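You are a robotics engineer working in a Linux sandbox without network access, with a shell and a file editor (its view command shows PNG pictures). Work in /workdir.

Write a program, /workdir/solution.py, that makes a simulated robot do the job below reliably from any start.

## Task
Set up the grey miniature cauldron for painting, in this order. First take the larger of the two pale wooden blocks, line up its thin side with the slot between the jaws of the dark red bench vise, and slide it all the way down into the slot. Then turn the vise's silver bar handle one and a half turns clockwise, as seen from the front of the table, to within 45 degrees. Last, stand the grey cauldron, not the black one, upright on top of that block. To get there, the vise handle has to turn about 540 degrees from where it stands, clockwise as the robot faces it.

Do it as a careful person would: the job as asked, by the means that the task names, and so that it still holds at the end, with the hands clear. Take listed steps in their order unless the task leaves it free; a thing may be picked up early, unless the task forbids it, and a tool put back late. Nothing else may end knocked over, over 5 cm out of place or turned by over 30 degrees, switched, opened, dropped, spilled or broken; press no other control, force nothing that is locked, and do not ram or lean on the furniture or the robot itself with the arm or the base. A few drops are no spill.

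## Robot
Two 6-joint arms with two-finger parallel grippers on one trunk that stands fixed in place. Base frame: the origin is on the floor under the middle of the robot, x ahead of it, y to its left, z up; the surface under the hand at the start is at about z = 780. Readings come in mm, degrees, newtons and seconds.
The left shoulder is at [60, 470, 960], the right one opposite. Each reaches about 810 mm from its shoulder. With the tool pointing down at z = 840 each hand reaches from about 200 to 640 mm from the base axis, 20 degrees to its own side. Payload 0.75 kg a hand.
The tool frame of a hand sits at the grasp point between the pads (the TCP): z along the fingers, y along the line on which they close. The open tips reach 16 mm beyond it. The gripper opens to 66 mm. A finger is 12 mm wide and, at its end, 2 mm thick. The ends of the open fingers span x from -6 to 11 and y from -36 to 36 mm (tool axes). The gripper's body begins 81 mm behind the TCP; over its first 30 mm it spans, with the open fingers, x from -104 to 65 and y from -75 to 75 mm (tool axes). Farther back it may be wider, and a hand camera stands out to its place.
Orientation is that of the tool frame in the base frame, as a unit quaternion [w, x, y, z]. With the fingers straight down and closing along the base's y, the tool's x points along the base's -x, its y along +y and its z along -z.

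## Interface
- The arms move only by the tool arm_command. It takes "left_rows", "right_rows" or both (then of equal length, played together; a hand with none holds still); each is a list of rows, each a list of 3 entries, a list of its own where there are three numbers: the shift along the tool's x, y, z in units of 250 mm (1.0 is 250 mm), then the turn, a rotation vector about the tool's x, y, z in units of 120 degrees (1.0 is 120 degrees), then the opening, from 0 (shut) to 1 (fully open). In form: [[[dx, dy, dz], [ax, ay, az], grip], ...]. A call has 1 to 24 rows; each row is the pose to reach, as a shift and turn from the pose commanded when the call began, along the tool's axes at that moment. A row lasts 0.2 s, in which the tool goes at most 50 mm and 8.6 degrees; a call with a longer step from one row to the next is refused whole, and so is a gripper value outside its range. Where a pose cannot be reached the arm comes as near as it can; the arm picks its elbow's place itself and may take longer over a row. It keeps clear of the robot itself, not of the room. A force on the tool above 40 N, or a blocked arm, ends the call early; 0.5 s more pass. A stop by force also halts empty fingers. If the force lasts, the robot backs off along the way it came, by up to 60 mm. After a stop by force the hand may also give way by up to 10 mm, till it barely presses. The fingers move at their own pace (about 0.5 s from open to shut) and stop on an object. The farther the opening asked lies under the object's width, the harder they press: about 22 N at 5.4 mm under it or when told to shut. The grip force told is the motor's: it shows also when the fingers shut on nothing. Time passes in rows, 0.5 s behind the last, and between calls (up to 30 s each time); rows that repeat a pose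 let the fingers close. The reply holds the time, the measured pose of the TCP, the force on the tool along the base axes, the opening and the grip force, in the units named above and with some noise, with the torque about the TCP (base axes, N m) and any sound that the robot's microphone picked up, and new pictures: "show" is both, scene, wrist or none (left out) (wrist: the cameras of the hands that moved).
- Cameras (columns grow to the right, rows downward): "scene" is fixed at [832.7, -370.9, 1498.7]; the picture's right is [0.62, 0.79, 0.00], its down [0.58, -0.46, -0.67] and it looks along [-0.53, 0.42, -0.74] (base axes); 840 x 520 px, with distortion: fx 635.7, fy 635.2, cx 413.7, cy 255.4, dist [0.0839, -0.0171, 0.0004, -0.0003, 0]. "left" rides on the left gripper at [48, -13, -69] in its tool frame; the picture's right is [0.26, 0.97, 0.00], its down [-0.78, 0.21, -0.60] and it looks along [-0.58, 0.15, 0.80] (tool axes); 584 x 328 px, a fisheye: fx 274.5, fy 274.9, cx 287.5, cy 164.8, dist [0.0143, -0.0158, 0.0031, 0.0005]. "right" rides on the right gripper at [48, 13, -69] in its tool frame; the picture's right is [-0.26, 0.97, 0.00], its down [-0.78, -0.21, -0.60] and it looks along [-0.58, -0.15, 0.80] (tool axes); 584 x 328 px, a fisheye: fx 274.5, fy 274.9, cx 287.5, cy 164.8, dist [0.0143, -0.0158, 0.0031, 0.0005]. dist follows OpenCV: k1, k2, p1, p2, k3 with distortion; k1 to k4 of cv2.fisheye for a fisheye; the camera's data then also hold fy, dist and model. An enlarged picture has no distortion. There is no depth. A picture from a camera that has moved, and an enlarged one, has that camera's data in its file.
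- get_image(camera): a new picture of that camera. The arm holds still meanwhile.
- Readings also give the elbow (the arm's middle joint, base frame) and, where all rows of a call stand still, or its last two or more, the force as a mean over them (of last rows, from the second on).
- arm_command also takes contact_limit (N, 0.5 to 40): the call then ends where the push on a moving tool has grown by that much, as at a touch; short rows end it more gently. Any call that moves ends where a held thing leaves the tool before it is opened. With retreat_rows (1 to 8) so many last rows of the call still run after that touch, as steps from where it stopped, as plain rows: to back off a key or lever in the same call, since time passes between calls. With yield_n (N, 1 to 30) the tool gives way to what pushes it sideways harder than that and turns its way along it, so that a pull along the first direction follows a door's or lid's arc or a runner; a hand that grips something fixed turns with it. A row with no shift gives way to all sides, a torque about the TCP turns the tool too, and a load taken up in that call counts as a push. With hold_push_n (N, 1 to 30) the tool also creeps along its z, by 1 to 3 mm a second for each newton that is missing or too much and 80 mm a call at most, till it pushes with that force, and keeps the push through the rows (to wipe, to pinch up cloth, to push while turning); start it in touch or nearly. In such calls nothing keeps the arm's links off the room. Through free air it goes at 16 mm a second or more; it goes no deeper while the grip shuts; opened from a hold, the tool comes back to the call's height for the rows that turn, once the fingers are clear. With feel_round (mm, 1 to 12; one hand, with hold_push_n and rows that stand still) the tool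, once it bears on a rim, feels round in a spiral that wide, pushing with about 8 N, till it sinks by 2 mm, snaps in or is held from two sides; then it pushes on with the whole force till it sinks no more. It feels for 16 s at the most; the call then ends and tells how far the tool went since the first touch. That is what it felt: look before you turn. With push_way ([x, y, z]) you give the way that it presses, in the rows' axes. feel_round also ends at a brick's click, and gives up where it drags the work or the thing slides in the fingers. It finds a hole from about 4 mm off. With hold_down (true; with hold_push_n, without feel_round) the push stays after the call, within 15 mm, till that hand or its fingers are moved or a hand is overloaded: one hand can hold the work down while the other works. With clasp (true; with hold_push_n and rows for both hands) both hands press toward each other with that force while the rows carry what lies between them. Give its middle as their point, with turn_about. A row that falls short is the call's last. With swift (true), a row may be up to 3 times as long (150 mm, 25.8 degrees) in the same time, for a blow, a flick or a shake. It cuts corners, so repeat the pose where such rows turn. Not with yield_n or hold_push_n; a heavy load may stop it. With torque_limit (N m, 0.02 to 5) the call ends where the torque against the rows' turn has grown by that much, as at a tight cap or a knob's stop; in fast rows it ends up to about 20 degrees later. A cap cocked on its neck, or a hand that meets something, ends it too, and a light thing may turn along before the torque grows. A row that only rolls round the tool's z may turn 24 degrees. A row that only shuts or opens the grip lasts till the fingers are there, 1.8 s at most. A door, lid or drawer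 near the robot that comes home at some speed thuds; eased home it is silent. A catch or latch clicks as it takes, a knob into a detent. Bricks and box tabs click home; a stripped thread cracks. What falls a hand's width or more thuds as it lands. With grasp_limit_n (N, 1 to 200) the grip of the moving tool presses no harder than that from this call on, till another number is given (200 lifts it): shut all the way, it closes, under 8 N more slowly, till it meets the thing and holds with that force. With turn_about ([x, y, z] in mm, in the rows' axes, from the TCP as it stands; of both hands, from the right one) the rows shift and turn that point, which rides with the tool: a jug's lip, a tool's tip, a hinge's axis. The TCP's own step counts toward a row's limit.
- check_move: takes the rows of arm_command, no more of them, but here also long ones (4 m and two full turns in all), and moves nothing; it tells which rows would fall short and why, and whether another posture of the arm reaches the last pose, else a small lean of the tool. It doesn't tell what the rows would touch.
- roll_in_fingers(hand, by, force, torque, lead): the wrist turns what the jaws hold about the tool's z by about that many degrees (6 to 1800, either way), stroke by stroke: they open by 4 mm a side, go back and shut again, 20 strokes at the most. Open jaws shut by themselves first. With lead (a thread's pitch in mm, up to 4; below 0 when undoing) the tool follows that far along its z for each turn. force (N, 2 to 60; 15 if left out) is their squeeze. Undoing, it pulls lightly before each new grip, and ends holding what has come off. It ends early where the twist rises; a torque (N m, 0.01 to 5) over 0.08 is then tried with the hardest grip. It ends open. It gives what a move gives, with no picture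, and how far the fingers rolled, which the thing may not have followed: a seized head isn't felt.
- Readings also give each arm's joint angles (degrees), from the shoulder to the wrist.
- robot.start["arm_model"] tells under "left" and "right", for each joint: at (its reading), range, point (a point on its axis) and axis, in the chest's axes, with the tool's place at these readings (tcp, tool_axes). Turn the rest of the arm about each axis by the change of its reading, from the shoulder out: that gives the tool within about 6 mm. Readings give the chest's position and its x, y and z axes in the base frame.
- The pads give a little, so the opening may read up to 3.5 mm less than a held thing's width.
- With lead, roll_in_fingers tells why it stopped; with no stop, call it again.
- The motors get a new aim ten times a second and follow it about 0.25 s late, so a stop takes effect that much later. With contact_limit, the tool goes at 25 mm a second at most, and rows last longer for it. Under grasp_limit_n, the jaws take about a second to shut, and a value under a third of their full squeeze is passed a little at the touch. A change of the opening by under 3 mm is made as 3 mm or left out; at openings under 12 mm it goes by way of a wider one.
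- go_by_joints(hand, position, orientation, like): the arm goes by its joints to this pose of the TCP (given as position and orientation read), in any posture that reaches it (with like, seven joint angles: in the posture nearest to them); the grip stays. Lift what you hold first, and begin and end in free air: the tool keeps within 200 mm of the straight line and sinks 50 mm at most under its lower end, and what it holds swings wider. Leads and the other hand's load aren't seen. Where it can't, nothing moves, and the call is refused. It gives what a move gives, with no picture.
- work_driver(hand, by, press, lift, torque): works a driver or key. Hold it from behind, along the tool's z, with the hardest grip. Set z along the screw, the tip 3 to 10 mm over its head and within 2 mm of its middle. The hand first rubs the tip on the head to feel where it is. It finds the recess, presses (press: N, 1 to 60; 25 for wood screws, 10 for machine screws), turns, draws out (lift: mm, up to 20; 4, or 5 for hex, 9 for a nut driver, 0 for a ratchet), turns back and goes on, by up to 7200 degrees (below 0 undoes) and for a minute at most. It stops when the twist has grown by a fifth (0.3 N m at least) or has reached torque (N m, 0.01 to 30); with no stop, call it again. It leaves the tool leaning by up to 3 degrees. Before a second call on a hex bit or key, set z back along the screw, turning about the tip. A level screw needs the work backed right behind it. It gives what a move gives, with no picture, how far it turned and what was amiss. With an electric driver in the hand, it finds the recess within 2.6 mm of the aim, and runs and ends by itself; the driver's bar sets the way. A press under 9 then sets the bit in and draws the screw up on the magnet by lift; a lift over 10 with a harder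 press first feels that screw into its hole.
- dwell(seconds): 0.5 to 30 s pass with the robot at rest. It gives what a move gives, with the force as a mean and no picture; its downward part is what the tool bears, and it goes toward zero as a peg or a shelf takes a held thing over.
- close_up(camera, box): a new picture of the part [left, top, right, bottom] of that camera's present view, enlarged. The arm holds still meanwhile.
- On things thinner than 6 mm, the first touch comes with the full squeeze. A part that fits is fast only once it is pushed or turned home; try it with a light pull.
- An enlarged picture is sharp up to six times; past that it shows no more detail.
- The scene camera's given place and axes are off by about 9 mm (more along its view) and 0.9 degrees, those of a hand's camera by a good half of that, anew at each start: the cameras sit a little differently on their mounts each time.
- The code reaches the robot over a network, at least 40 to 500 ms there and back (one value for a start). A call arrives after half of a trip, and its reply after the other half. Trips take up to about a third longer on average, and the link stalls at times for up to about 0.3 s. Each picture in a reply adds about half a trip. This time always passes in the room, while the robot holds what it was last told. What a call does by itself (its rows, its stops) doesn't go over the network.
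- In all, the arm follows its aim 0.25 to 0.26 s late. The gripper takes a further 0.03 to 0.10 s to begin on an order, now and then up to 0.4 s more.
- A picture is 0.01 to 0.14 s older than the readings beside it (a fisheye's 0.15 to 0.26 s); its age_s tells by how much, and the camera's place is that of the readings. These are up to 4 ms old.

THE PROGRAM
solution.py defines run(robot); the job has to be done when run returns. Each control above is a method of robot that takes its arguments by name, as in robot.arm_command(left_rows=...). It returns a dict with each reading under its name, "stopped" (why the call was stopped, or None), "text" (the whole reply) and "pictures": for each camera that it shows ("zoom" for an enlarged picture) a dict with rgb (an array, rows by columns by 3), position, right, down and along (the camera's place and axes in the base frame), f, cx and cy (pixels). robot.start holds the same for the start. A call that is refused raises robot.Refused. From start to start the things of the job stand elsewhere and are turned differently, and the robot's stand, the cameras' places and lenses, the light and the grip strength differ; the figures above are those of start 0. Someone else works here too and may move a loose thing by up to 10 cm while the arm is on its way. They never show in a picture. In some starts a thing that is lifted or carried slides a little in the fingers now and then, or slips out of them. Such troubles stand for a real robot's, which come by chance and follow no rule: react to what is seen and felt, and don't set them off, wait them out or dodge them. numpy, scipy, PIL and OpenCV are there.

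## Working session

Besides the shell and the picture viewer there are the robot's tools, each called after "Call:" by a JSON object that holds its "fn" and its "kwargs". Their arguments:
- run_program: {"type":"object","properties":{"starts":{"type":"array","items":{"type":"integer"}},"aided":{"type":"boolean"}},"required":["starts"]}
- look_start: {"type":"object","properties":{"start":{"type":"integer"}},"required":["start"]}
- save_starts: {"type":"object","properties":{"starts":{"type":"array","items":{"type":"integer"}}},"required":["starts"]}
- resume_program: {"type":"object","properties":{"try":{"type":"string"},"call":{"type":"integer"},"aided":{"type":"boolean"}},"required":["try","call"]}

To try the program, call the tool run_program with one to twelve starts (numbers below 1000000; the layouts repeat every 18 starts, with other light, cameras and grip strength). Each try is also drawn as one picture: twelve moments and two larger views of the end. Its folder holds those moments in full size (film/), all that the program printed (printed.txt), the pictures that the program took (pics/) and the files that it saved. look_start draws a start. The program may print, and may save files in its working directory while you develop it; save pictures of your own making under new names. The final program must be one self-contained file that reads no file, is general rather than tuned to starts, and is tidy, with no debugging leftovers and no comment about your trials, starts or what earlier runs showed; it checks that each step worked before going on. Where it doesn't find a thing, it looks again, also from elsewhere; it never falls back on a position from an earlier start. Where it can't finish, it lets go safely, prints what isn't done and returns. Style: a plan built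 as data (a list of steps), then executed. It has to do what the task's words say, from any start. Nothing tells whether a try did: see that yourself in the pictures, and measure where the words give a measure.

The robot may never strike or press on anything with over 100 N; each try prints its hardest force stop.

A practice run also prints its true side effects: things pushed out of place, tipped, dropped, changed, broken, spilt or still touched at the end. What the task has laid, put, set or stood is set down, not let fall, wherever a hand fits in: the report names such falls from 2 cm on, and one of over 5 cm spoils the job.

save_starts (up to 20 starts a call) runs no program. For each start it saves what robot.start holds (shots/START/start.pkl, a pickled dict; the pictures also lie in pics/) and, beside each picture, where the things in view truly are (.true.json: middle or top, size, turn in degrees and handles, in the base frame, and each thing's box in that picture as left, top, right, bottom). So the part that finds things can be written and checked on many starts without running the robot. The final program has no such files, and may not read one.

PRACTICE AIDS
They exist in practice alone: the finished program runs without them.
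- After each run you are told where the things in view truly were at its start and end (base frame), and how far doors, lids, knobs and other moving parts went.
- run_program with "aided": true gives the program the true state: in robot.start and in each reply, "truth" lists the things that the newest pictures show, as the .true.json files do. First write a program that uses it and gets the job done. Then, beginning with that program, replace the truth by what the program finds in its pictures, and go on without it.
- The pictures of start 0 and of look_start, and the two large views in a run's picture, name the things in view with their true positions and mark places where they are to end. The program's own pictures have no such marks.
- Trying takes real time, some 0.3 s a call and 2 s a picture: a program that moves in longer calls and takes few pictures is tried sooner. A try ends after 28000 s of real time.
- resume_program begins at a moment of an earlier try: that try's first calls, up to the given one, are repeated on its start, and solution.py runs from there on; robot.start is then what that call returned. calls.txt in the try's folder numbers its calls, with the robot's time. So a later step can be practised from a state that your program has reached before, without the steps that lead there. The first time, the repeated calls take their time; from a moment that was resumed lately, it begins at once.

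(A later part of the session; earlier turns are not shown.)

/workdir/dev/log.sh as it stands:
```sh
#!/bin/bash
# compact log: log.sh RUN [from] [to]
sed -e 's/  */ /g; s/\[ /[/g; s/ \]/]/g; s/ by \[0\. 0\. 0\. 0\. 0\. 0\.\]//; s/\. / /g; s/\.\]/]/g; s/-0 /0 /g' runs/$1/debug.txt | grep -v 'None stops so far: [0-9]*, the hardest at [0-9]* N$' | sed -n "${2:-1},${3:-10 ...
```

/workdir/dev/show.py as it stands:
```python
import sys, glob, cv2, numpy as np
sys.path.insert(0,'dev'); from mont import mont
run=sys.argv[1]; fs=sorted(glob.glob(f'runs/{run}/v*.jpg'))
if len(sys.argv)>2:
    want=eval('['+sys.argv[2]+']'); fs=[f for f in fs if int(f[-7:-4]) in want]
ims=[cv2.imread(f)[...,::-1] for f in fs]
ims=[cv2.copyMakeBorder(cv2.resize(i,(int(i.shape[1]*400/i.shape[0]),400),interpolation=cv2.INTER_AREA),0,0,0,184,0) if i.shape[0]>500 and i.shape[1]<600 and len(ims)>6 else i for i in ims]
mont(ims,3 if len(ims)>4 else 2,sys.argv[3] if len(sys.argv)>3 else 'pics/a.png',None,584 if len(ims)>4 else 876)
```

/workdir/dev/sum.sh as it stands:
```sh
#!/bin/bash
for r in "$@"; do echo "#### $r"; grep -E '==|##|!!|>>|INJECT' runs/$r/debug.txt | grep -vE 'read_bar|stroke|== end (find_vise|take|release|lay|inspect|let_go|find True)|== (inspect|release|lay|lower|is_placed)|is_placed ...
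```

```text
truly, at the end (base frame, mm): wooden block middle [633.0, 118.0, 830.0], turned -89.0 degrees; vise jaws top [631.0, 120.0, 810.0], turned -90.0 degrees; vise handle middle [536.0, 120.0, 824.0], turned to 529.0 degrees (shut -1440.0, open 3720.0); miniature cauldron middle [637.0, 115.0, 874.0], turned -31.0 degrees; wooden disc middle [538.0, 380.0, 785.0], turned -90.0 degrees; right outlet switch middle [590.0, -335.0, 824.0], turned to 12.0 degrees (shut -12.0, open 12.0); ink pad middle [595.0, -210.0, 788.0], turned -90.0 degrees; short dowel middle [600.0, 312.0, 784.0], turned 2.0 degrees; short dowel middle [606.0, 292.0, 784.0], turned -1.0 degrees; short dowel middle [612.0, 272.0, 784.0], turned -4.0 degrees; grey cauldron bail middle [646.0, 130.0, 883.0], turned to -115.0 degrees (shut -115.0, open 115.0); vise jaw middle [609.0, 120.0, 824.0], slid to 4.4 (shut 31.0, open -12.0); blank card tag middle [525.0, -65.0, 780.0], turned -87.0 degrees; craft stick middle [555.0, 50.0, 781.0], turned -2.0 degrees; rubber stamp middle [600.0, -50.0, 818.0], turned -85.0 degrees; craft stick middle [559.0, 34.0, 781.0], turned -1.0 degrees
truly, parts that move: vise handle turns from -1440 (shut) to 3720 (open) degrees: 0 at the start, 0 to 535.9 on the way, 529 at the end; grey cauldron bail turns from -115 (shut) to 115 (open) degrees: -115 at the start, -115 to -115 on the way, -115 at the end; vise jaw slides from 31 (shut) to -12 (open) mm: 0 at the start, 0 to 4.5 on the way, 4.4 at the end; right outlet switch turns from -12 (shut) to 12 (open) degrees: 12 at the start, 12 to 12 on the way, 12 at the end; sanding disc turns from 0 (shut) to 360 (open) degrees: 0 at the start, 0 to 0 on the way, 0 at the end; turntable plate turns from 0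 (shut) to 360 (open) degrees: -0 at the start, -0 to -0 on the way, -0 at the end; sander switch turns from -12 (shut) to 12 (open) degrees: -12 at the start, -12 to -12 on the way, -12 at the end
Done. The handle has turned 529 degrees.
END 297.8 calls 147 cpu 101.9

start 5765: the program ran to its end; ended at 342 s after 181 calls; force stops 0; side effects: none; picture: runs/024_start5765/film.png
truly, at the start (base frame, mm): wooden block middle [410.0, 150.0, 800.0], turned -90.0 degrees; vise jaws top [631.0, 120.0, 810.0], turned -90.0 degrees; vise handle middle [531.0, 120.0, 824.0], turned to 0.0 degrees (shut -1440.0, open 3720.0); miniature cauldron middle [410.0, 30.0, 804.0], turned -90.0 degrees; grey cauldron bail middle [428.0, 30.0, 813.0], turned to -115.0 degrees (shut -115.0, open 115.0); wooden disc middle [538.0, 380.0, 785.0], turned -90.0 degrees; short dowel middle [600.0, 312.0, 784.0], turned 2.0 degrees; short dowel middle [606.0, 292.0, 784.0], turned -1.0 degrees; short dowel middle [612.0, 272.0, 784.0], turned -4.0 degrees; blank card tag middle [525.0, -65.0, 780.0], turned -87.0 degrees; craft stick middle [559.0, 2.0, 781.0], turned 2.0 degrees; craft stick middle [555.0, 18.0, 781.0], turned 1.0 degrees; vise jaw middle [605.0, 120.0, 824.0], slid to 0.0 (shut 31.0, open -12.0); craft stick middle [559.0, 34.0, 781.0], turned -1.0 degrees; craft stick middle [555.0, 50.0, 781.0], turned -2.0 degrees; rubber stamp middle [600.0, -50.0, 818.0], turned -85.0 degrees
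truly, at the end (base frame, mm): wooden block middle [632.0, 118.0, 830.0], turned -90.0 degrees; vise jaws top [631.0, 120.0, 810.0], turned -90.0 degrees; vise handle middle [536.0, 120.0, 824.0], turned to 544.6 degrees (shut -1440.0, open 3720.0); miniature cauldron middle [637.0, 121.0, 874.0], turned -31.0 degrees; wooden disc middle [538.0, 380.0, 785.0], turned -90.0 degrees; right outlet switch middle [590.0, -335.0, 824.0], turned to 12.0 degrees (shut -12.0, open 12.0); short dowel middle [600.0, 312.0, 784.0], turned 2.0 degrees; ink pad middle [595.0, -210.0, 788.0], turned -90.0 degrees; short dowel middle [606.0, 292.0, 784.0], turned -1.0 degrees; short dowel middle [612.0, 272.0, 784.0], turned -4.0 degrees; grey cauldron bail middle [646.0, 136.0, 883.0], turned to -115.0 degrees (shut -115.0, open 115.0); vise jaw middle [610.0, 120.0, 824.0], slid to 4.5 (shut 31.0, open -12.0); blank card tag middle [525.0, -65.0, 780.0], turned -87.0 degrees; craft stick middle [555.0, 50.0, 781.0], turned -2.0 degrees; craft stick middle [559.0, 34.0, 781.0], turned -1.0 degrees; rubber stamp middle [600.0, -50.0, 818.0], turned -85.0 degrees
truly, parts that move: vise handle turns from -1440 (shut) to 3720 (open) degrees: 0 at the start, 0 to 544.6 on the way, 544.6 at the end; grey cauldron bail turns from -115 (shut) to 115 (open) degrees: -115 at the start, -115 to -115 on the way, -115 at the end; vise jaw slides from 31 (shut) to -12 (open) mm: 0 at the start, 0 to 4.5 on the way, 4.5 at the end; right outlet switch turns from -12 (shut) to 12 (open) degrees: 12 at the start, 12 to 12 on the way, 12 at the end; sanding disc turns from 0 (shut) to 360 (open) degrees: 0 at the start, 0 to 0 on the way, 0 at the end; turntable plate turns from 0 (shut) to 360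 (open) degrees: -0 at the start, -0 to -0 on the way, -0 at the end; sander switch turns from -12 (shut) to 12 (open) degrees: -12 at the start, -12 to -12 on the way, -12 at the end
Done. The handle has turned 545 degrees.
END 341.6 calls 181 cpu 106.2

start 6881: the program ran to its end; ended at 262 s after 141 calls; force stops 0; side effects: none; picture: runs/024_start6881/film.png
truly, at the start (base frame, mm): wooden block middle [410.0, 150.0, 800.0], turned -90.0 degrees; vise jaws top [631.0, 120.0, 810.0], turned -90.0 degrees; vise handle middle [531.0, 120.0, 824.0], turned to 0.0 degrees (shut -1440.0, open 3720.0); miniature cauldron middle [410.0, 30.0, 804.0], turned -90.0 degrees; grey cauldron bail middle [428.0, 30.0, 813.0], turned to -115.0 degrees (shut -115.0, open 115.0); wooden disc middle [538.0, 380.0, 785.0], turned -90.0 degrees; blank card tag middle [525.0, -65.0, 780.0], turned -87.0 degrees; craft stick middle [555.0, 18.0, 781.0], turned 1.0 degrees; craft stick middle [559.0, 2.0, 781.0], turned 2.0 degrees; short dowel middle [600.0, 312.0, 784.0], turned 2.0 degrees; craft stick middle [559.0, 34.0, 781.0], turned -1.0 degrees; craft stick middle [555.0, 50.0, 781.0], turned -2.0 degrees; short dowel middle [606.0, 292.0, 784.0], turned -1.0 degrees; rubber stamp middle [600.0, -50.0, 818.0], turned -85.0 degrees; short dowel middle [612.0, 272.0, 784.0], turned -4.0 degrees; vise jaw middle [605.0, 120.0, 824.0], slid to 0.0 (shut 31.0, open -12.0)
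truly, at the end (base frame, mm): wooden block middle [633.0, 116.0, 830.0], turned -91.0 degrees; vise jaws top [631.0, 120.0, 810.0], turned -90.0 degrees; vise handle middle [536.0, 120.0, 824.0], turned to 545.1 degrees (shut -1440.0, open 3720.0); miniature cauldron middle [638.0, 112.0, 874.0], turned -34.0 degrees; wooden disc middle [538.0, 380.0, 785.0], turned -90.0 degrees; right outlet switch middle [590.0, -335.0, 824.0], turned to 12.0 degrees (shut -12.0, open 12.0); ink pad middle [595.0, -210.0, 788.0], turned -90.0 degrees; short dowel middle [600.0, 312.0, 784.0], turned 2.0 degrees; short dowel middle [606.0, 292.0, 784.0], turned -1.0 degrees; short dowel middle [612.0, 272.0, 784.0], turned -4.0 degrees; vise jaw middle [610.0, 120.0, 824.0], slid to 4.5 (shut 31.0, open -12.0); grey cauldron bail middle [648.0, 126.0, 883.0], turned to -115.0 degrees (shut -115.0, open 115.0); blank card tag middle [525.0, -65.0, 780.0], turned -87.0 degrees; craft stick middle [555.0, 50.0, 781.0], turned -2.0 degrees; rubber stamp middle [600.0, -50.0, 818.0], turned -85.0 degrees; craft stick middle [559.0, 34.0, 781.0], turned -1.0 degrees
truly, parts that move: vise handle turns from -1440 (shut) to 3720 (open) degrees: 0 at the start, 0 to 545.1 on the way, 545.1 at the end; grey cauldron bail turns from -115 (shut) to 115 (open) degrees: -115 at the start, -115 to -115 on the way, -115 at the end; vise jaw slides from 31 (shut) to -12 (open) mm: 0 at the start, 0 to 4.5 on the way, 4.5 at the end; right outlet switch turns from -12 (shut) to 12 (open) degrees: 12 at the start, 12 to 12 on the way, 12 at the end; sanding disc turns from 0 (shut) to 360 (open) degrees: 0 at the start, 0 to 0 on the way, 0 at the end; turntable plate turns from 0 (shut) to 360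 (open) degrees: -0 at the start, -0 to -0 on the way, -0 at the end; sander switch turns from -12 (shut) to 12 (open) degrees: -12 at the start, -12 to -12 on the way, -12 at the end
Done. The handle has turned 545 degrees.
END 262.1 calls 141 cpu 92.4

start 7998: the program ran to its end; ended at 342 s after 160 calls; force stops 0; side effects: none; picture: runs/024_start7998/film.png
truly, at the start (base frame, mm): wooden block middle [410.0, 150.0, 800.0], turned -90.0 degrees; vise jaws top [631.0, 120.0, 810.0], turned -90.0 degrees; vise handle middle [531.0, 120.0, 824.0], turned to 0.0 degrees (shut -1440.0, open 3720.0); miniature cauldron middle [410.0, 30.0, 804.0], turned -90.0 degrees; grey cauldron bail middle [428.0, 30.0, 813.0], turned to -115.0 degrees (shut -115.0, open 115.0); blank card tag middle [525.0, -65.0, 780.0], turned -87.0 degrees; craft stick middle [555.0, 18.0, 781.0], turned 1.0 degrees; craft stick middle [559.0, 2.0, 781.0], turned 2.0 degrees; craft stick middle [559.0, 34.0, 781.0], turned -1.0 degrees; craft stick middle [555.0, 50.0, 781.0], turned -2.0 degrees; rubber stamp middle [600.0, -50.0, 818.0], turned -85.0 degrees; wooden disc middle [538.0, 380.0, 785.0], turned -90.0 degrees; short dowel middle [600.0, 312.0, 784.0], turned 2.0 degrees; vise jaw middle [605.0, 120.0, 824.0], slid to 0.0 (shut 31.0, open -12.0); short dowel middle [606.0, 292.0, 784.0], turned -1.0 degrees; short dowel middle [612.0, 272.0, 784.0], turned -4.0 degrees
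truly, at the end (base frame, mm): wooden block middle [632.0, 120.0, 830.0], turned -90.0 degrees; vise jaws top [631.0, 120.0, 810.0], turned -90.0 degrees; vise handle middle [536.0, 120.0, 824.0], turned to 534.1 degrees (shut -1440.0, open 3720.0); miniature cauldron middle [628.0, 118.0, 874.0], turned -89.0 degrees; right outlet switch middle [590.0, -335.0, 824.0], turned to 12.0 degrees (shut -12.0, open 12.0); wooden disc middle [538.0, 380.0, 785.0], turned -90.0 degrees; ink pad middle [595.0, -210.0, 788.0], turned -90.0 degrees; short dowel middle [600.0, 312.0, 784.0], turned 2.0 degrees; short dowel middle [606.0, 292.0, 784.0], turned -1.0 degrees; short dowel middle [612.0, 272.0, 784.0], turned -4.0 degrees; blank card tag middle [525.0, -65.0, 780.0], turned -87.0 degrees; vise jaw middle [609.0, 120.0, 824.0], slid to 4.5 (shut 31.0, open -12.0); grey cauldron bail middle [646.0, 118.0, 883.0], turned to -115.0 degrees (shut -115.0, open 115.0); craft stick middle [555.0, 50.0, 781.0], turned -2.0 degrees; rubber stamp middle [600.0, -50.0, 818.0], turned -85.0 degrees; craft stick middle [559.0, 34.0, 781.0], turned -1.0 degrees
truly, parts that move: vise handle turns from -1440 (shut) to 3720 (open) degrees: 0 at the start, 0 to 537 on the way, 534.1 at the end; grey cauldron bail turns from -115 (shut) to 115 (open) degrees: -115 at the start, -115 to -115 on the way, -115 at the end; vise jaw slides from 31 (shut) to -12 (open) mm: 0 at the start, 0 to 4.5 on the way, 4.5 at the end; right outlet switch turns from -12 (shut) to 12 (open) degrees: 12 at the start, 12 to 12 on the way, 12 at the end; sanding disc turns from 0 (shut) to 360 (open) degrees: 0 at the start, 0 to 0 on the way, 0 at the end; turntable plate turns from 0 (shut) to 360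 (open) degrees: -0 at the start, -0 to -0 on the way, -0 at the end; sander switch turns from -12 (shut) to 12 (open) degrees: -12 at the start, -12 to -12 on the way, -12 at the end
Setback: the cauldron is no longer where it was.
Done. The handle has turned 534 degrees.
END 341.8 calls 160 cpu 104.7

start 81114: the program ran to its end; ended at 306 s after 144 calls; force stops 0; side effects: none; picture: runs/024_start81114/film.png
truly, at the start (base frame, mm): wooden block middle [410.0, 150.0, 800.0], turned -90.0 degrees; vise jaws top [631.0, 120.0, 810.0], turned -90.0 degrees; vise handle middle [531.0, 120.0, 824.0], turned to 0.0 degrees (shut -1440.0, open 3720.0); miniature cauldron middle [410.0, 30.0, 804.0], turned -90.0 degrees; grey cauldron bail middle [428.0, 30.0, 813.0], turned to -115.0 degrees (shut -115.0, open 115.0); blank card tag middle [525.0, -65.0, 780.0], turned -87.0 degrees; craft stick middle [559.0, 2.0, 781.0], turned 2.0 degrees; craft stick middle [555.0, 18.0, 781.0], turned 1.0 degrees; rubber stamp middle [600.0, -50.0, 818.0], turned -85.0 degrees; craft stick middle [559.0, 34.0, 781.0], turned -1.0 degrees; craft stick middle [555.0, 50.0, 781.0], turned -2.0 degrees; ink pad middle [595.0, -210.0, 788.0], turned -90.0 degrees; vise jaw middle [605.0, 120.0, 824.0], slid to 0.0 (shut 31.0, open -12.0); right outlet switch middle [590.0, -335.0, 824.0], turned to 12.0 degrees (shut -12.0, open 12.0); wooden disc middle [538.0, 380.0, 785.0], turned -90.0 degrees; sanding disc middle [736.0, -80.0, 860.0], turned to 0.0 degrees (shut 0.0, open 360.0)
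truly, at the end (base frame, mm): wooden block middle [632.0, 119.0, 830.0], turned -90.0 degrees; vise jaws top [631.0, 120.0, 810.0], turned -90.0 degrees; vise handle middle [536.0, 120.0, 824.0], turned to 525.4 degrees (shut -1440.0, open 3720.0); miniature cauldron middle [637.0, 123.0, 874.0], turned -29.0 degrees; right outlet switch middle [590.0, -335.0, 824.0], turned to 12.0 degrees (shut -12.0, open 12.0); wooden disc middle [538.0, 380.0, 785.0], turned -90.0 degrees; ink pad middle [595.0, -210.0, 788.0], turned -90.0 degrees; short dowel middle [600.0, 312.0, 784.0], turned 2.0 degrees; short dowel middle [606.0, 292.0, 784.0], turned -1.0 degrees; short dowel middle [612.0, 272.0, 784.0], turned -4.0 degrees; grey cauldron bail middle [645.0, 138.0, 883.0], turned to -115.0 degrees (shut -115.0, open 115.0); vise jaw middle [609.0, 120.0, 824.0], slid to 4.4 (shut 31.0, open -12.0); blank card tag middle [525.0, -65.0, 780.0], turned -87.0 degrees; craft stick middle [555.0, 50.0, 781.0], turned -2.0 degrees; rubber stamp middle [600.0, -50.0, 818.0], turned -85.0 degrees; craft stick middle [559.0, 34.0, 781.0], turned -1.0 degrees
truly, parts that move: vise handle turns from -1440 (shut) to 3720 (open) degrees: 0 at the start, 0 to 537.2 on the way, 525.4 at the end; grey cauldron bail turns from -115 (shut) to 115 (open) degrees: -115 at the start, -115 to -115 on the way, -115 at the end; vise jaw slides from 31 (shut) to -12 (open) mm: 0 at the start, 0 to 4.5 on the way, 4.4 at the end; right outlet switch turns from -12 (shut) to 12 (open) degrees: 12 at the start, 12 to 12 on the way, 12 at the end; sanding disc turns from 0 (shut) to 360 (open) degrees: 0 at the start, 0 to 0 on the way, 0 at the end; turntable plate turns from 0 (shut) to 360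 (open) degrees: -0 at the start, -0 to -0 on the way, -0 at the end; sander switch turns from -12 (shut) to 12 (open) degrees: -12 at the start, -12 to -12 on the way, -12 at the end
Done. The handle has turned 525 degrees.
END 306.1 calls 144 cpu 88.7

start 92230: the program ran to its end; ended at 266 s after 143 calls; force stops 0; side effects: none; picture: runs/024_start92230/film.png
truly, at the start (base frame, mm): wooden block middle [410.0, -50.0, 800.0], turned -90.0 degrees; vise jaws top [631.0, -80.0, 810.0], turned -90.0 degrees; vise handle middle [531.0, -80.0, 824.0], turned to 0.0 degrees (shut -1440.0, open 3720.0); miniature cauldron middle [410.0, -170.0, 804.0], turned -90.0 degrees; grey cauldron bail middle [428.0, -170.0, 813.0], turned to -115.0 degrees (shut -115.0, open 115.0); wooden disc middle [538.0, 180.0, 785.0], turned -90.0 degrees; blank card tag middle [525.0, -265.0, 780.0], turned -87.0 degrees; rubber stamp middle [600.0, -250.0, 818.0], turned -85.0 degrees; craft stick middle [559.0, -198.0, 781.0], turned 2.0 degrees; craft stick middle [555.0, -182.0, 781.0], turned 1.0 degrees; short dowel middle [600.0, 112.0, 784.0], turned 2.0 degrees; short dowel middle [606.0, 92.0, 784.0], turned -1.0 degrees; craft stick middle [559.0, -166.0, 781.0], turned -1.0 degrees; short dowel middle [612.0, 72.0, 784.0], turned -4.0 degrees; ink pad middle [595.0, -410.0, 788.0], turned -90.0 degrees; craft stick middle [555.0, -150.0, 781.0], turned -2.0 degrees
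truly, at the end (base frame, mm): wooden block middle [632.0, -80.0, 830.0], turned -90.0 degrees; vise jaws top [631.0, -80.0, 810.0], turned -90.0 degrees; vise handle middle [536.0, -80.0, 824.0], turned to 540.6 degrees (shut -1440.0, open 3720.0); miniature cauldron middle [635.0, -80.0, 874.0], turned -150.0 degrees; blank card tag middle [525.0, -265.0, 780.0], turned -87.0 degrees; wooden disc middle [538.0, 180.0, 785.0], turned -90.0 degrees; rubber stamp middle [600.0, -250.0, 818.0], turned -85.0 degrees; craft stick middle [559.0, -198.0, 781.0], turned 2.0 degrees; ink pad middle [595.0, -410.0, 788.0], turned -90.0 degrees; craft stick middle [555.0, -182.0, 781.0], turned 1.0 degrees; craft stick middle [559.0, -166.0, 781.0], turned -1.0 degrees; craft stick middle [555.0, -150.0, 781.0], turned -2.0 degrees; grey cauldron bail middle [644.0, -95.0, 883.0], turned to -115.0 degrees (shut -115.0, open 115.0); short dowel middle [600.0, 112.0, 784.0], turned 2.0 degrees; vise jaw middle [610.0, -80.0, 824.0], slid to 4.5 (shut 31.0, open -12.0); short dowel middle [606.0, 92.0, 784.0], turned -1.0 degrees
truly, parts that move: vise handle turns from -1440 (shut) to 3720 (open) degrees: 0 at the start, 0 to 540.6 on the way, 540.6 at the end; grey cauldron bail turns from -115 (shut) to 115 (open) degrees: -115 at the start, -115 to -115 on the way, -115 at the end; vise jaw slides from 31 (shut) to -12 (open) mm: 0 at the start, 0 to 4.5 on the way, 4.5 at the end; turntable plate turns from 0 (shut) to 360 (open) degrees: -0 at the start, -0 to -0 on the way, -0 at the end; sanding disc turns from 0 (shut) to 360 (open) degrees: 0 at the start, 0 to 0 on the way, 0 at the end
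Done. The handle has turned 541 degrees.
END 266.4 calls 143 cpu 87.5

start 103346: the program ran to its end; ended at 285 s after 152 calls; force stops 0; side effects: none; picture: runs/024_start103346/film.png
truly, at the start (base frame, mm): wooden block middle [410.0, 150.0, 800.0], turned -90.0 degrees; vise jaws top [631.0, 120.0, 810.0], turned -90.0 degrees; vise handle middle [531.0, 120.0, 824.0], turned to 0.0 degrees (shut -1440.0, open 3720.0); miniature cauldron middle [410.0, 30.0, 804.0], turned -90.0 degrees; grey cauldron bail middle [428.0, 30.0, 813.0], turned to -115.0 degrees (shut -115.0, open 115.0); blank card tag middle [525.0, -65.0, 780.0], turned -87.0 degrees; craft stick middle [555.0, 18.0, 781.0], turned 1.0 degrees; craft stick middle [559.0, 2.0, 781.0], turned 2.0 degrees; craft stick middle [559.0, 34.0, 781.0], turned -1.0 degrees; craft stick middle [555.0, 50.0, 781.0], turned -2.0 degrees; rubber stamp middle [600.0, -50.0, 818.0], turned -85.0 degrees; wooden disc middle [538.0, 380.0, 785.0], turned -90.0 degrees; vise jaw middle [605.0, 120.0, 824.0], slid to 0.0 (shut 31.0, open -12.0); short dowel middle [600.0, 312.0, 784.0], turned 2.0 degrees; short dowel middle [606.0, 292.0, 784.0], turned -1.0 degrees; ink pad middle [595.0, -210.0, 788.0], turned -90.0 degrees
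truly, at the end (base frame, mm): wooden block middle [632.0, 118.0, 830.0], turned -90.0 degrees; vise jaws top [631.0, 120.0, 810.0], turned -90.0 degrees; vise handle middle [536.0, 120.0, 824.0], turned to 526.4 degrees (shut -1440.0, open 3720.0); miniature cauldron middle [637.0, 115.0, 874.0], turned -29.0 degrees; wooden disc middle [538.0, 380.0, 785.0], turned -90.0 degrees; right outlet switch middle [590.0, -335.0, 824.0], turned to 12.0 degrees (shut -12.0, open 12.0); ink pad middle [595.0, -210.0, 788.0], turned -90.0 degrees; short dowel middle [600.0, 312.0, 784.0], turned 2.0 degrees; short dowel middle [606.0, 292.0, 784.0], turned -1.0 degrees; short dowel middle [612.0, 272.0, 784.0], turned -4.0 degrees; grey cauldron bail middle [645.0, 130.0, 883.0], turned to -115.0 degrees (shut -115.0, open 115.0); vise jaw middle [609.0, 120.0, 824.0], slid to 4.4 (shut 31.0, open -12.0); blank card tag middle [525.0, -65.0, 780.0], turned -87.0 degrees; craft stick middle [555.0, 50.0, 781.0], turned -2.0 degrees; craft stick middle [559.0, 34.0, 781.0], turned -1.0 degrees; rubber stamp middle [600.0, -50.0, 818.0], turned -85.0 degrees
truly, parts that move: vise handle turns from -1440 (shut) to 3720 (open) degrees: 0 at the start, 0 to 536.7 on the way, 526.4 at the end; grey cauldron bail turns from -115 (shut) to 115 (open) degrees: -115 at the start, -115 to -115 on the way, -115 at the end; vise jaw slides from 31 (shut) to -12 (open) mm: 0 at the start, 0 to 4.5 on the way, 4.4 at the end; right outlet switch turns from -12 (shut) to 12 (open) degrees: 12 at the start, 12 to 12 on the way, 12 at the end; sanding disc turns from 0 (shut) to 360 (open) degrees: 0 at the start, 0 to 0 on the way, 0 at the end; turntable plate turns from 0 (shut) to 360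 (open) degrees: -0 at the start, -0 to -0 on the way, -0 at the end; sander switch turns from -12 (shut) to 12 (open) degrees: -12 at the start, -12 to -12 on the way, -12 at the end
Done. The handle has turned 526 degrees.
END 285.3 calls 152 cpu 92.6

start 214462: the program ran to its end; ended at 205 s after 71 calls; force stops 0; side effects: none; picture: runs/024_start214462/film.png
truly, at the start (base frame, mm): wooden block middle [410.0, 150.0, 800.0], turned -90.0 degrees; vise jaws top [631.0, 120.0, 810.0], turned -90.0 degrees; vise handle middle [531.0, 120.0, 824.0], turned to 0.0 degrees (shut -1440.0, open 3720.0); miniature cauldron middle [410.0, 30.0, 804.0], turned -90.0 degrees; grey cauldron bail middle [428.0, 30.0, 813.0], turned to -115.0 degrees (shut -115.0, open 115.0); blank card tag middle [525.0, -65.0, 780.0], turned -87.0 degrees; craft stick middle [559.0, 2.0, 781.0], turned 2.0 degrees; craft stick middle [555.0, 18.0, 781.0], turned 1.0 degrees; rubber stamp middle [600.0, -50.0, 818.0], turned -85.0 degrees; craft stick middle [559.0, 34.0, 781.0], turned -1.0 degrees; craft stick middle [555.0, 50.0, 781.0], turned -2.0 degrees; ink pad middle [595.0, -210.0, 788.0], turned -90.0 degrees; vise jaw middle [605.0, 120.0, 824.0], slid to 0.0 (shut 31.0, open -12.0); right outlet switch middle [590.0, -335.0, 824.0], turned to 12.0 degrees (shut -12.0, open 12.0); wooden disc middle [538.0, 380.0, 785.0], turned -90.0 degrees; short dowel middle [600.0, 312.0, 784.0], turned 2.0 degrees
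truly, at the end (base frame, mm): wooden block middle [410.0, 150.0, 800.0], turned -90.0 degrees; vise jaws top [631.0, 120.0, 810.0], turned -90.0 degrees; vise handle middle [531.0, 120.0, 824.0], turned to 0.0 degrees (shut -1440.0, open 3720.0); miniature cauldron middle [410.0, 30.0, 804.0], turned -90.0 degrees; right outlet switch middle [590.0, -335.0, 824.0], turned to 12.0 degrees (shut -12.0, open 12.0); wooden disc middle [538.0, 380.0, 785.0], turned -90.0 degrees; ink pad middle [595.0, -210.0, 788.0], turned -90.0 degrees; short dowel middle [600.0, 312.0, 784.0], turned 2.0 degrees; short dowel middle [606.0, 292.0, 784.0], turned -1.0 degrees; short dowel middle [612.0, 272.0, 784.0], turned -4.0 degrees; grey cauldron bail middle [428.0, 30.0, 813.0], turned to -115.0 degrees (shut -115.0, open 115.0); vise jaw middle [605.0, 120.0, 824.0], slid to 0.0 (shut 31.0, open -12.0); blank card tag middle [525.0, -65.0, 780.0], turned -87.0 degrees; craft stick middle [555.0, 50.0, 781.0], turned -2.0 degrees; rubber stamp middle [600.0, -50.0, 818.0], turned -85.0 degrees; craft stick middle [559.0, 34.0, 781.0], turned -1.0 degrees
truly, parts that move: vise handle turns from -1440 (shut) to 3720 (open) degrees: 0 at the start, 0 to 0 on the way, 0 at the end; grey cauldron bail turns from -115 (shut) to 115 (open) degrees: -115 at the start, -115 to -115 on the way, -115 at the end; vise jaw slides from 31 (shut) to -12 (open) mm: 0 at the start, 0 to 0 on the way, 0 at the end; right outlet switch turns from -12 (shut) to 12 (open) degrees: 12 at the start, 12 to 12 on the way, 12 at the end; sanding disc turns from 0 (shut) to 360 (open) degrees: 0 at the start, 0 to 0 on the way, 0 at the end
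Setback: the check after "find the vise and its handle" has failed.
Setback: the check after "find the vise and its handle" has failed.
Setback: the check after "find the vise and its handle" has failed.
Setback: the check after "find the vise and its handle" has failed.
Not done: find the vise and its handle; find the grey cauldron; slide the block down into the slot; turn the handle one and a half turns clockwise; stand the grey cauldron on the block; take the hands clear.
END 204.6 calls 71 cpu 105.5

start 325579: the program ran to its end; ended at 278 s after 135 calls; force stops 0; side effects: none; picture: runs/024_start325579/film.png
truly, at the start (base frame, mm): wooden block middle [410.0, 150.0, 800.0], turned -90.0 degrees; vise jaws top [631.0, 120.0, 810.0], turned -90.0 degrees; vise handle middle [531.0, 120.0, 824.0], turned to 0.0 degrees (shut -1440.0, open 3720.0); miniature cauldron middle [410.0, 30.0, 804.0], turned -90.0 degrees; wooden disc middle [538.0, 380.0, 785.0], turned -90.0 degrees; grey cauldron bail middle [428.0, 30.0, 813.0], turned to -115.0 degrees (shut -115.0, open 115.0); short dowel middle [600.0, 312.0, 784.0], turned 2.0 degrees; short dowel middle [606.0, 292.0, 784.0], turned -1.0 degrees; short dowel middle [612.0, 272.0, 784.0], turned -4.0 degrees; blank card tag middle [525.0, -65.0, 780.0], turned -87.0 degrees; craft stick middle [684.0, 487.0, 783.0], turned -43.0 degrees; vise jaw middle [605.0, 120.0, 824.0], slid to 0.0 (shut 31.0, open -12.0); black glue lump middle [708.0, 485.0, 795.0], turned -90.0 degrees; bamboo skewer middle [725.0, 336.0, 784.0], turned 1.0 degrees; bamboo skewer middle [730.0, 354.0, 784.0], turned -2.0 degrees; craft stick middle [555.0, 18.0, 781.0], turned 1.0 degrees
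truly, at the end (base frame, mm): wooden block middle [632.0, 120.0, 830.0], turned -90.0 degrees; vise jaws top [631.0, 120.0, 810.0], turned -90.0 degrees; vise handle middle [536.0, 120.0, 824.0], turned to 526.4 degrees (shut -1440.0, open 3720.0); miniature cauldron middle [636.0, 121.0, 874.0], turned -33.0 degrees; right outlet switch middle [590.0, -335.0, 824.0], turned to 12.0 degrees (shut -12.0, open 12.0); wooden disc middle [538.0, 380.0, 785.0], turned -90.0 degrees; ink pad middle [595.0, -210.0, 788.0], turned -90.0 degrees; short dowel middle [600.0, 312.0, 784.0], turned 2.0 degrees; short dowel middle [606.0, 292.0, 784.0], turned -1.0 degrees; short dowel middle [612.0, 272.0, 784.0], turned -4.0 degrees; grey cauldron bail middle [646.0, 136.0, 883.0], turned to -115.0 degrees (shut -115.0, open 115.0); vise jaw middle [609.0, 120.0, 824.0], slid to 4.4 (shut 31.0, open -12.0); blank card tag middle [525.0, -65.0, 780.0], turned -87.0 degrees; craft stick middle [555.0, 50.0, 781.0], turned -2.0 degrees; craft stick middle [559.0, 34.0, 781.0], turned -1.0 degrees; rubber stamp middle [600.0, -50.0, 818.0], turned -85.0 degrees
truly, parts that move: vise handle turns from -1440 (shut) to 3720 (open) degrees: 0 at the start, 0 to 538 on the way, 526.4 at the end; grey cauldron bail turns from -115 (shut) to 115 (open) degrees: -115 at the start, -115 to -115 on the way, -115 at the end; vise jaw slides from 31 (shut) to -12 (open) mm: 0 at the start, 0 to 4.5 on the way, 4.4 at the end; right outlet switch turns from -12 (shut) to 12 (open) degrees: 12 at the start, 12 to 12 on the way, 12 at the end; sanding disc turns from 0 (shut) to 360 (open) degrees: 0 at the start, 0 to 0 on the way, 0 at the end; turntable plate turns from 0 (shut) to 360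 (open) degrees: -0 at the start, -0 to -0 on the way, -0 at the end; sander switch turns from -12 (shut) to 12 (open) degrees: -12 at the start, -12 to -12 on the way, -12 at the end
Done. The handle has turned 526 degrees.
END 278.0 calls 135 cpu 94.5
```

```bash
cd /workdir; dev/log.sh 024_start214462 1 50 | cut -c1-170; python3 dev/show.py 024_start214462 "2,4,5,6"
```

```text
 pic 1 left call 5 t 5.6
 pic 2 left call 6 t 5.6
 pic 3 right call 7 t 5.6
 pic 4 right call 8 t 5.6
 vise 0.42 by [-13.6 1.8 11.1 3.2 -0.4 -0.3] at [637.4 130.4 774.1] 1.3 trial
 vise 0.42 by [19.4 4.3 -16.1 3.7 0.4 -0.1] at [636.3 126.8 787.5] 1.2 trial
 move r 8 to [350 -310 1010] off [1.3 2.1 9.9] q [31 -8 107 -3 75 31] F [10.7, 7.3, 3.8] gap 65.9 
 move l 4 to [435.4 109.3 980.4] off [-1.3 0.7 -1.9] q [47 31 61 -9 85 47] F [-16.7, 18.7, -7.2] gap 65.9 
 pic 5 left call 11 t 38.4
 vise 0.53 by [0.8 -2.8 0.6 0.3 -0.1 0] at [637 122.1 788.1] 1.1
 vise 0.52 by [-16 -0.5 14.5 3.5 0.3 0.2] at [638.5 127.3 778.1] 1.8 trial
 vise 0.53 by [17.8 6.9 -14.6 3.8 0.6 0.3] at [636.2 124.4 787.9] 1.5 trial
 vise 0.53 by [20.6 1.9 -14.6 3.8 0.3 -6.7] at [636 126.5 787.9] 2.0 trial
 move l 6 to [467.9 128.5 863.8] off [3.1 -2.1 5.2] q [52 31 95 -57 43 90] F [2.9, -3.3, 5.6] gap 65.9 
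 pic 6 left call 13 t 46.5
 vise 0.34 at [637 122.1 788.1] 1.1
>> Setback: the check after "find the vise and its handle" has failed.
== let_go call 13
 grip l 66.0 -> 65.9 0.1 F [0.9, -1.7, 5.1]
 move l 5 to [440.5 126 901.4] off [2 -2.5 3.7] q [55 24 98 -54 47 89] F [10.9, -13.6, -6.0] gap 65.9 
== end let_go None 
 move l 2 to [467.9 128.5 863.8] off [0.8 -0.3 -1.2] q [52 31 95 -57 43 91] F [-10.9, 11.7, 4.0] gap 65.9 
 pic 7 left call 18 t 54.6
 vise 0.31 at [637 122.1 788.1] 1.1
 pic 8 left call 23 t 62.1
 pic 9 left call 24 t 62.1
 pic 10 right call 25 t 62.1
 pic 11 right call 26 t 62.1
 vise 0.44 by [9.2 2 -8.2 0.3 0 1.1] at [636 122 788.8] 1.0 trial
 vise 0.44 by [11.6 -0.5 -8.1 0.3 -0.1 1.2] at [635.7 122.5 788.8] 1.1 trial
 vise 0.45 by [-25.9 2 20.1 0.2 -0.4 1] at [638.2 123.6 779.1] 1.1 trial
 vise 0.44 by [-23.5 -0.5 20.1 0.2 -0.4 1.1] at [638.2 124.1 779.2] 1.3 trial
 move r 8 to [350 -310 1010] off [0 -0.3 0.5] q [30 -7 108 -2 75 31] F [11.3, 8.2, 4.2] gap 65.9 
 move l 4 to [436.5 107.7 976.4] off [0 1 -2.9] q [47 32 61 -10 84 47] F [-17.4, 17.7, -6.7] gap 65.9 
 pic 12 left call 29 t 90.1
 vise 0.53 by [-0.9 -2.9 2.4 0 0 -0.2] at [638.1 119.7 781.4] 0.7
 vise 0.53 by [6.7 0.8 -7.2 0.2 -0.1 0.9] at [636.2 120.7 789.4] 0.9 trial
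 vise 0.53 by [-20.1 -1.6 22.3 0.1 -0.3 0.9] at [638.2 121.5 780.8] 1.0 trial
 vise 0.53 by [8.6 -2.7 -7 0.2 -0.1 -6] at [635.9 122.2 789.7] 1.4 trial
 move l 6 to [469.8 126.5 862.9] off [0.7 -3.4 3.1] q [53 31 95 -58 43 92] F [2.5, -4.2, 5.8] gap 65.9 
 pic 13 left call 31 t 97.7
 vise 0.33 at [638.1 119.7 781.4] 0.7
>> Setback: the check after "find the vise and its handle" has failed.
== let_go call 31
 grip l 66.0 -> 65.9 0.0 F [1.3, -1.2, 4.9]
 move l 5 to [440 123.5 898.2] off [0.2 0.6 4.9] q [56 24 99 -55 47 91] F [11.1, -14.3, -5.4] gap 65.9 
== end let_go None 
 move l 3 to [469.8 126.5 862.9] off [-0.8 -0.3 0.4] q [53 31 96 -59 43 93] F [-10.7, 12.3, 3.2] gap 65.9 
 pic 14 left call 36 t 106.1
 vise 0.32 at [638.1 119.7 781.4] 0.7
```

View /workdir/pics/a.png

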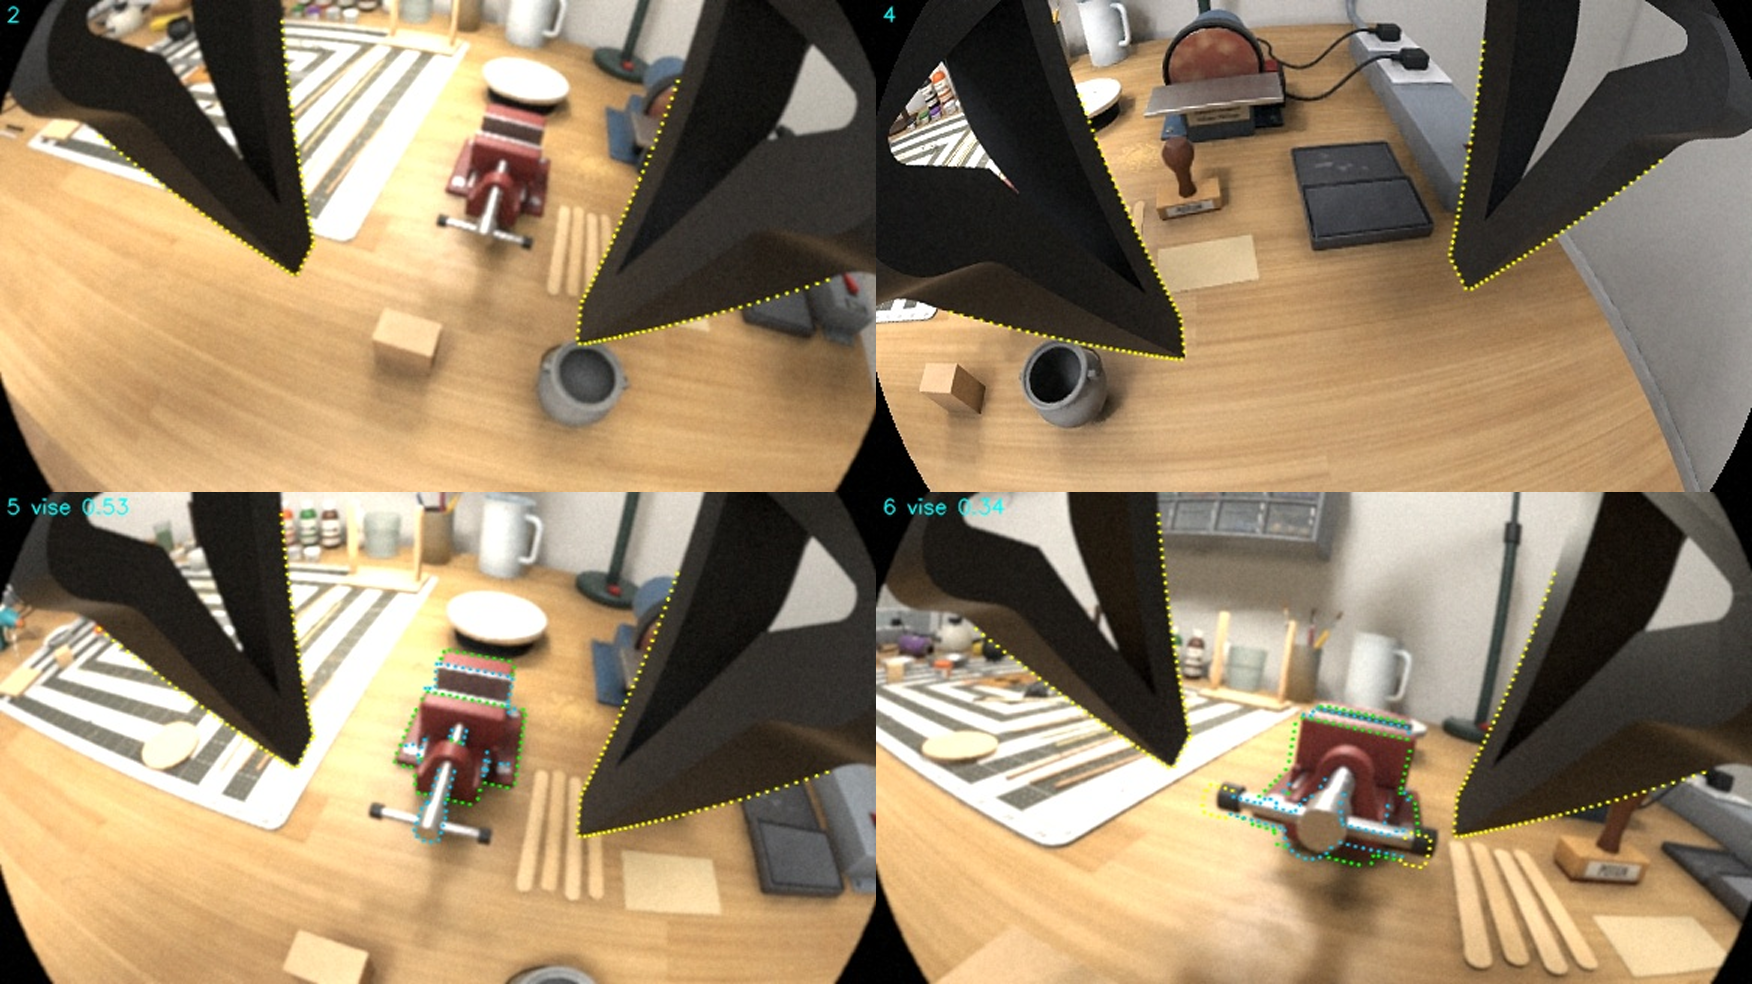

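```bash
cd /workdir; W=170 dev/sum.sh 024_start2417 024_start5765; dev/log.sh 024_start2417 | awk '/== lay cauldron/{c++} c==1' | grep -v '^ move' | grep -v ' vise ' | head -90 | cut -c1-150
```

```text
#### 024_start2417
== find block call 18
== take block call 23
== end lower True [-0. -0.2 -0.3 0.5 0.2 -0.2]
== find cauldron call 52
== find cauldron call 93
== take cauldron call 98
>> Setback: the cauldron is no longer where it was.
== let_go call 101
== find cauldron call 107
== take cauldron call 112
== end lower False [1.2 -6.6 5.9 -0.9 -1.8 -0.1]
== end lower False [0.3 -6.8 4.8 0. -0.2 -0.7]
== end lower False [1.2 -3.5 12.1 -0.7 -1.2 0.3]
== end lower True [0.7 -1.2 0.3 -0.4 -1.4 0. ]
>> Setback: the check after "stand the grey cauldron on the block" has failed.
== let_go call 218
== find cauldron call 227
== take cauldron call 237
== end lower True [0.9 -0.2 0.1 -0.2 0.2 0.3]
>> Done. The handle has turned 544 degrees.
>> END 490.0 calls 275 cpu 209.8
#### 024_start5765
== find block call 18
== take block call 23
== end lower True [0.4 -1.8 -1. -0.1 -0.1 0.1]
== find cauldron call 58
== find cauldron call 99
== take cauldron call 104
== end lower False [0. 6.7 -0.5 0.2 0.7 0.5]
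== end lower False [1. -2.2 9. -1.2 -1.2 0.5]
== end lower True [0.8 3.2 0.4 0.5 0.2 0.8]
>> Done. The handle has turned 545 degrees.
>> END 341.6 calls 181 cpu 106.2
== lay cauldron call 121
 pic 49 left call 125 t 263.9
 cauldron 0.49 by [0.1 0.1 0.1 0.1 0 0.1] at [3 -3.8 119.3] [-1.1 -1.6 -179.3]
 pic 50 right call 126 t 263.9
 block 0.50 by [0.6 -0.1 0 0.1 0 -0] at [0.4 -0.3 49.5] [0.1 0.2 0.7]
 cauldron 0.34 by [0.8 -0.9 0.5 0 0.1 0] at [2.4 -2.9 119.8] [-1 -1.4 -179.3]
 spin cauldron [0 0 -12] None
 cauldron 0.37 by [0 0 0 0.1 0.1 0.1] at [2.4 -2.9 119.8] [0.8 1.5 168.8]
== lower cauldron call 126
 pic 51 left call 128 t 268.1
 cauldron 0.53 by [0 -0.1 -0.4 -0.2 -0.3 0] at [6.2 -3.4 103.8] [-1.1 0 -179.4]
 pic 52 right call 129 t 268.1
 block 0.46 by [0.1 -0.1 0.1 0 -0.1 -0.1] at [0.6 -0.3 49.5] [0.1 0.2 0.7]
 cauldron 0.38 by [0.5 -0.3 0.3 -0.2 0.1 -0] at [5.5 -3.5 104.3] [-1.1 0.1 -179.4]
 ease 5 [0.9 -3.4 10.8] -> [-0.2 -2 7.1] in 12 F [17.8, -9.0, -0.1]
 pic 53 left call 142 t 281.6
 cauldron 0.53 by [-0.1 0.1 0.1 0.2 0 -0.1] at [5.2 -2.9 100.8] [0.4 -0.6 -179.5]
 pic 54 right call 143 t 281.6
 block 0.30 at [0.6 -0.3 49.5] [0.1 0.2 0.7]
 cauldron 0.38 by [0 -0.1 0 0 0 0.3] at [5 -2.9 100.9] [0.4 -0.5 -179.2]
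 ease 1 [0.4 -2.8 7.4] -> [0.5 -6.1 6] in 7 F [-2.9, 0.4, 1.7]
 pic 55 left call 151 t 290.4
 cauldron 0.51 by [0 0 -0.1 0 -0.1 -0.1] at [6 -6.9 99.6] [2.3 -2 -179.6]
 pic 56 right call 152 t 290.4
 block 0.33 by [0.1 0 0.1 0 0 -0] at [0.7 -0.3 49.5] [0.1 0.1 0.6]
 cauldron 0.43 by [0.1 -0.3 -0.2 -0.1 0.1 0.1] at [5.8 -6.8 99.4] [2.4 -1.9 -179.5]
== end lower False [1.2 -6.6 5.9 -0.9 -1.8 -0.1]
 pic 57 left call 155 t 294.9
 cauldron 0.54 by [-0.2 0.1 0 0 0 -0.1] at [5.9 -0.7 121.4] [-0.2 -0.9 -179.7]
 pic 58 right call 156 t 294.9
 block 0.51 by [0.1 0 0 0 0 -0.1] at [0.7 -0.3 49.5] [0.1 0.1 0.6]
 cauldron 0.33 by [0.1 -0.1 0 0 0 -0] at [6 -0.6 121.5] [-0.1 -0.9 -179.7]
 spin cauldron [0 0 -165] None
 cauldron 0.36 by [0 0 0 0 0 -0.4] at [6 -0.5 121.5] [-0.6 0.1 14.9]
== lower cauldron call 156
 pic 59 left call 158 t 298.8
 cauldron 0.48 by [-0.2 0 0 0 -0.2 -0] at [-1.5 -1.8 107.9] [-0.5 -0.2 0.3]
 pic 60 right call 159 t 298.8
 block 0.39 by [0.1 0 -0.1 0 0 -0] at [0.8 -0.3 49.5] [0.1 0.1 0.5]
 cauldron 0.39 by [0 0 -0.1 0 0 0.1] at [-1.1 -1.5 107.7] [-0.5 -0.3 0.5]
 ease 5 [1.8 -1.2 14.2] -> [-0.6 -5.8 4.7] in 6 F [-23.2, 9.4, -1.9]
 pic 61 left call 166 t 306.2
 cauldron 0.51 by [0.1 0.1 0.1 0.1 -0.1 -0] at [-2.8 -7 98.4] [-0.2 0 -0.2]
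 pic 62 right call 167 t 306.2
 block 0.41 by [0 0 0.1 0 0 -0] at [0.8 -0.3 49.5] [0 0.1 0.5]
 cauldron 0.46 by [0.1 0.1 -0.1 -0.1 0 0] at [-2.6 -7 98.4] [-0.3 0 -0.2]
== end lower False [0.3 -6.8 4.8 0 -0.2 -0.7]
 pic 63 left call 170 t 311.0
 cauldron 0.50 by [0 0.1 -0.1 0 0.2 0.1] at [-3 0.5 116.4] [-0.1 0.6 0.7]
 pic 64 right call 171 t 311.0
 block 0.50 by [0.1 0 0 0.1 0 -0] at [0.8 -0.3 49.5] [0.1 0.1 0.5]
 cauldron 0.39 by [-0.1 0.1 0.1 -0.1 0 0.1] at [-3.2 0.7 116.4] [-0.1 0.6 0.9]
 spin cauldron [0 0 -3] None
 cauldron 0.42 by [0 0.1 0 -0.1 0 0.1] at [-3.2 0.7 116.4] [-0.2 0.6 -2.1]
== lower cauldron call 171
 pic 65 left call 173 t 314.4
 cauldron 0.52 by [0.1 -0.2 0 0 0.1 0] at [-2.5 -0.4 107.4] [-0.4 0.4 0.9]
 pic 66 right call 174 t 314.4
 block 0.47 by [0 0 0 0 0 -0] at [0.8 -0.3 49.5] [0.1 0.1 0.5]
 cauldron 0.41 by [0 0 -0.1 0 0 0] at [-2.5 -0.4 107.4] [-0.4 0.4 0.9]
 ease 5 [0.4 -0.2 13.8] -> [0.6 -2.9 11.8] in 6 F [13.9, -4.7, 1.7]
 pic 67 left call 181 t 321.8
 cauldron 0.50 by [-0.1 0 0 0 0 -0.1] at [-1.5 -3.6 105.5] [-1.1 -0.9 0.7]
 pic 68 right call 182 t 321.8
 block 0.44 by [0.1 0 0 0 0 -0] at [0.8 -0.3 49.5] [0.1 0.1 0.4]
 cauldron 0.42 by [-0.1 0.1 0 0 0 0.1] at [-1.6 -3.7 105.6] [-1.1 -0.9 0.8]
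== end lower False [1.2 -3.5 12.1 -0.7 -1.2 0.3]
 pic 69 left call 184 t 324.7
 cauldron 0.49 by [0.1 0 0 0 0 -0.1] at [-0.7 -5.3 120.8] [-1 -0.8 0.2]
 pic 70 right call 185 t 324.7
 block 0.58 by [0.1 0 0 0 0 -0] at [0.9 -0.3 49.5] [0.1 0.1 0.4]
 cauldron 0.39 by [0.3 -0.1 0 -0.1 0 0.1] at [-0.5 -5.3 120.7] [-1 -0.8 0.4]
 spin cauldron [0 0 168] None
 cauldron 0.38 by [-0.1 0 0 0 0 0.6] at [-0.4 -5.3 120.6] [-1.3 1.4 169]
== lower cauldron call 185
 pic 71 left call 187 t 328.4
 cauldron 0.55 by [0 -0.1 -0.2 -0.1 -0.3 -0] at [5.9 -1.6 106.3] [-1.1 -0.3 -179.9]
 pic 72 right call 188 t 328.4
 block 0.48 by [0 0 0 0 0 -0] at [0.9 -0.3 49.5] [0.1 0 0.4]
 cauldron 0.35 by [0.4 -0.2 0.2 -0.2 0.1 0.1] at [5.3 -2.1 106.7] [-1.2 -0.4 -179.8]
 ease 5 [0.5 -1.9 13.2] -> [0.2 -0.5 5] in 7 F [5.9, -1.8, -3.4]
 pic 73 left call 196 t 336.8
 cauldron 0.55 by [0.1 0.1 -0.1 -0.1 0 -0.2] at [6 -1.2 98.7] [0.5 -0.9 -179.4]
 pic 74 right call 197 t 336.8
 block 0.32 by [-0.1 0 -0.1 0 0 -0] at [0.9 -0.3 49.5] [0.1 0 0.4]
 cauldron 0.35 by [0.1 -0.1 0.2 -0.1 0.1 0.1] at [5.8 -1.1 98.8] [0.6 -0.7 -179.3]
 ease 1 [1 -1 5.3] -> [0.5 0.3 0.3] in 7 F [0.2, -0.2, 0.7]
 pic 75 left call 205 t 345.5
 cauldron 0.53 by [0 0 0 0.1 -0.1 -0.2] at [6.1 -0.5 94.2] [1.8 -1.6 -179.5]
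 pic 76 right call 206 t 345.5
```

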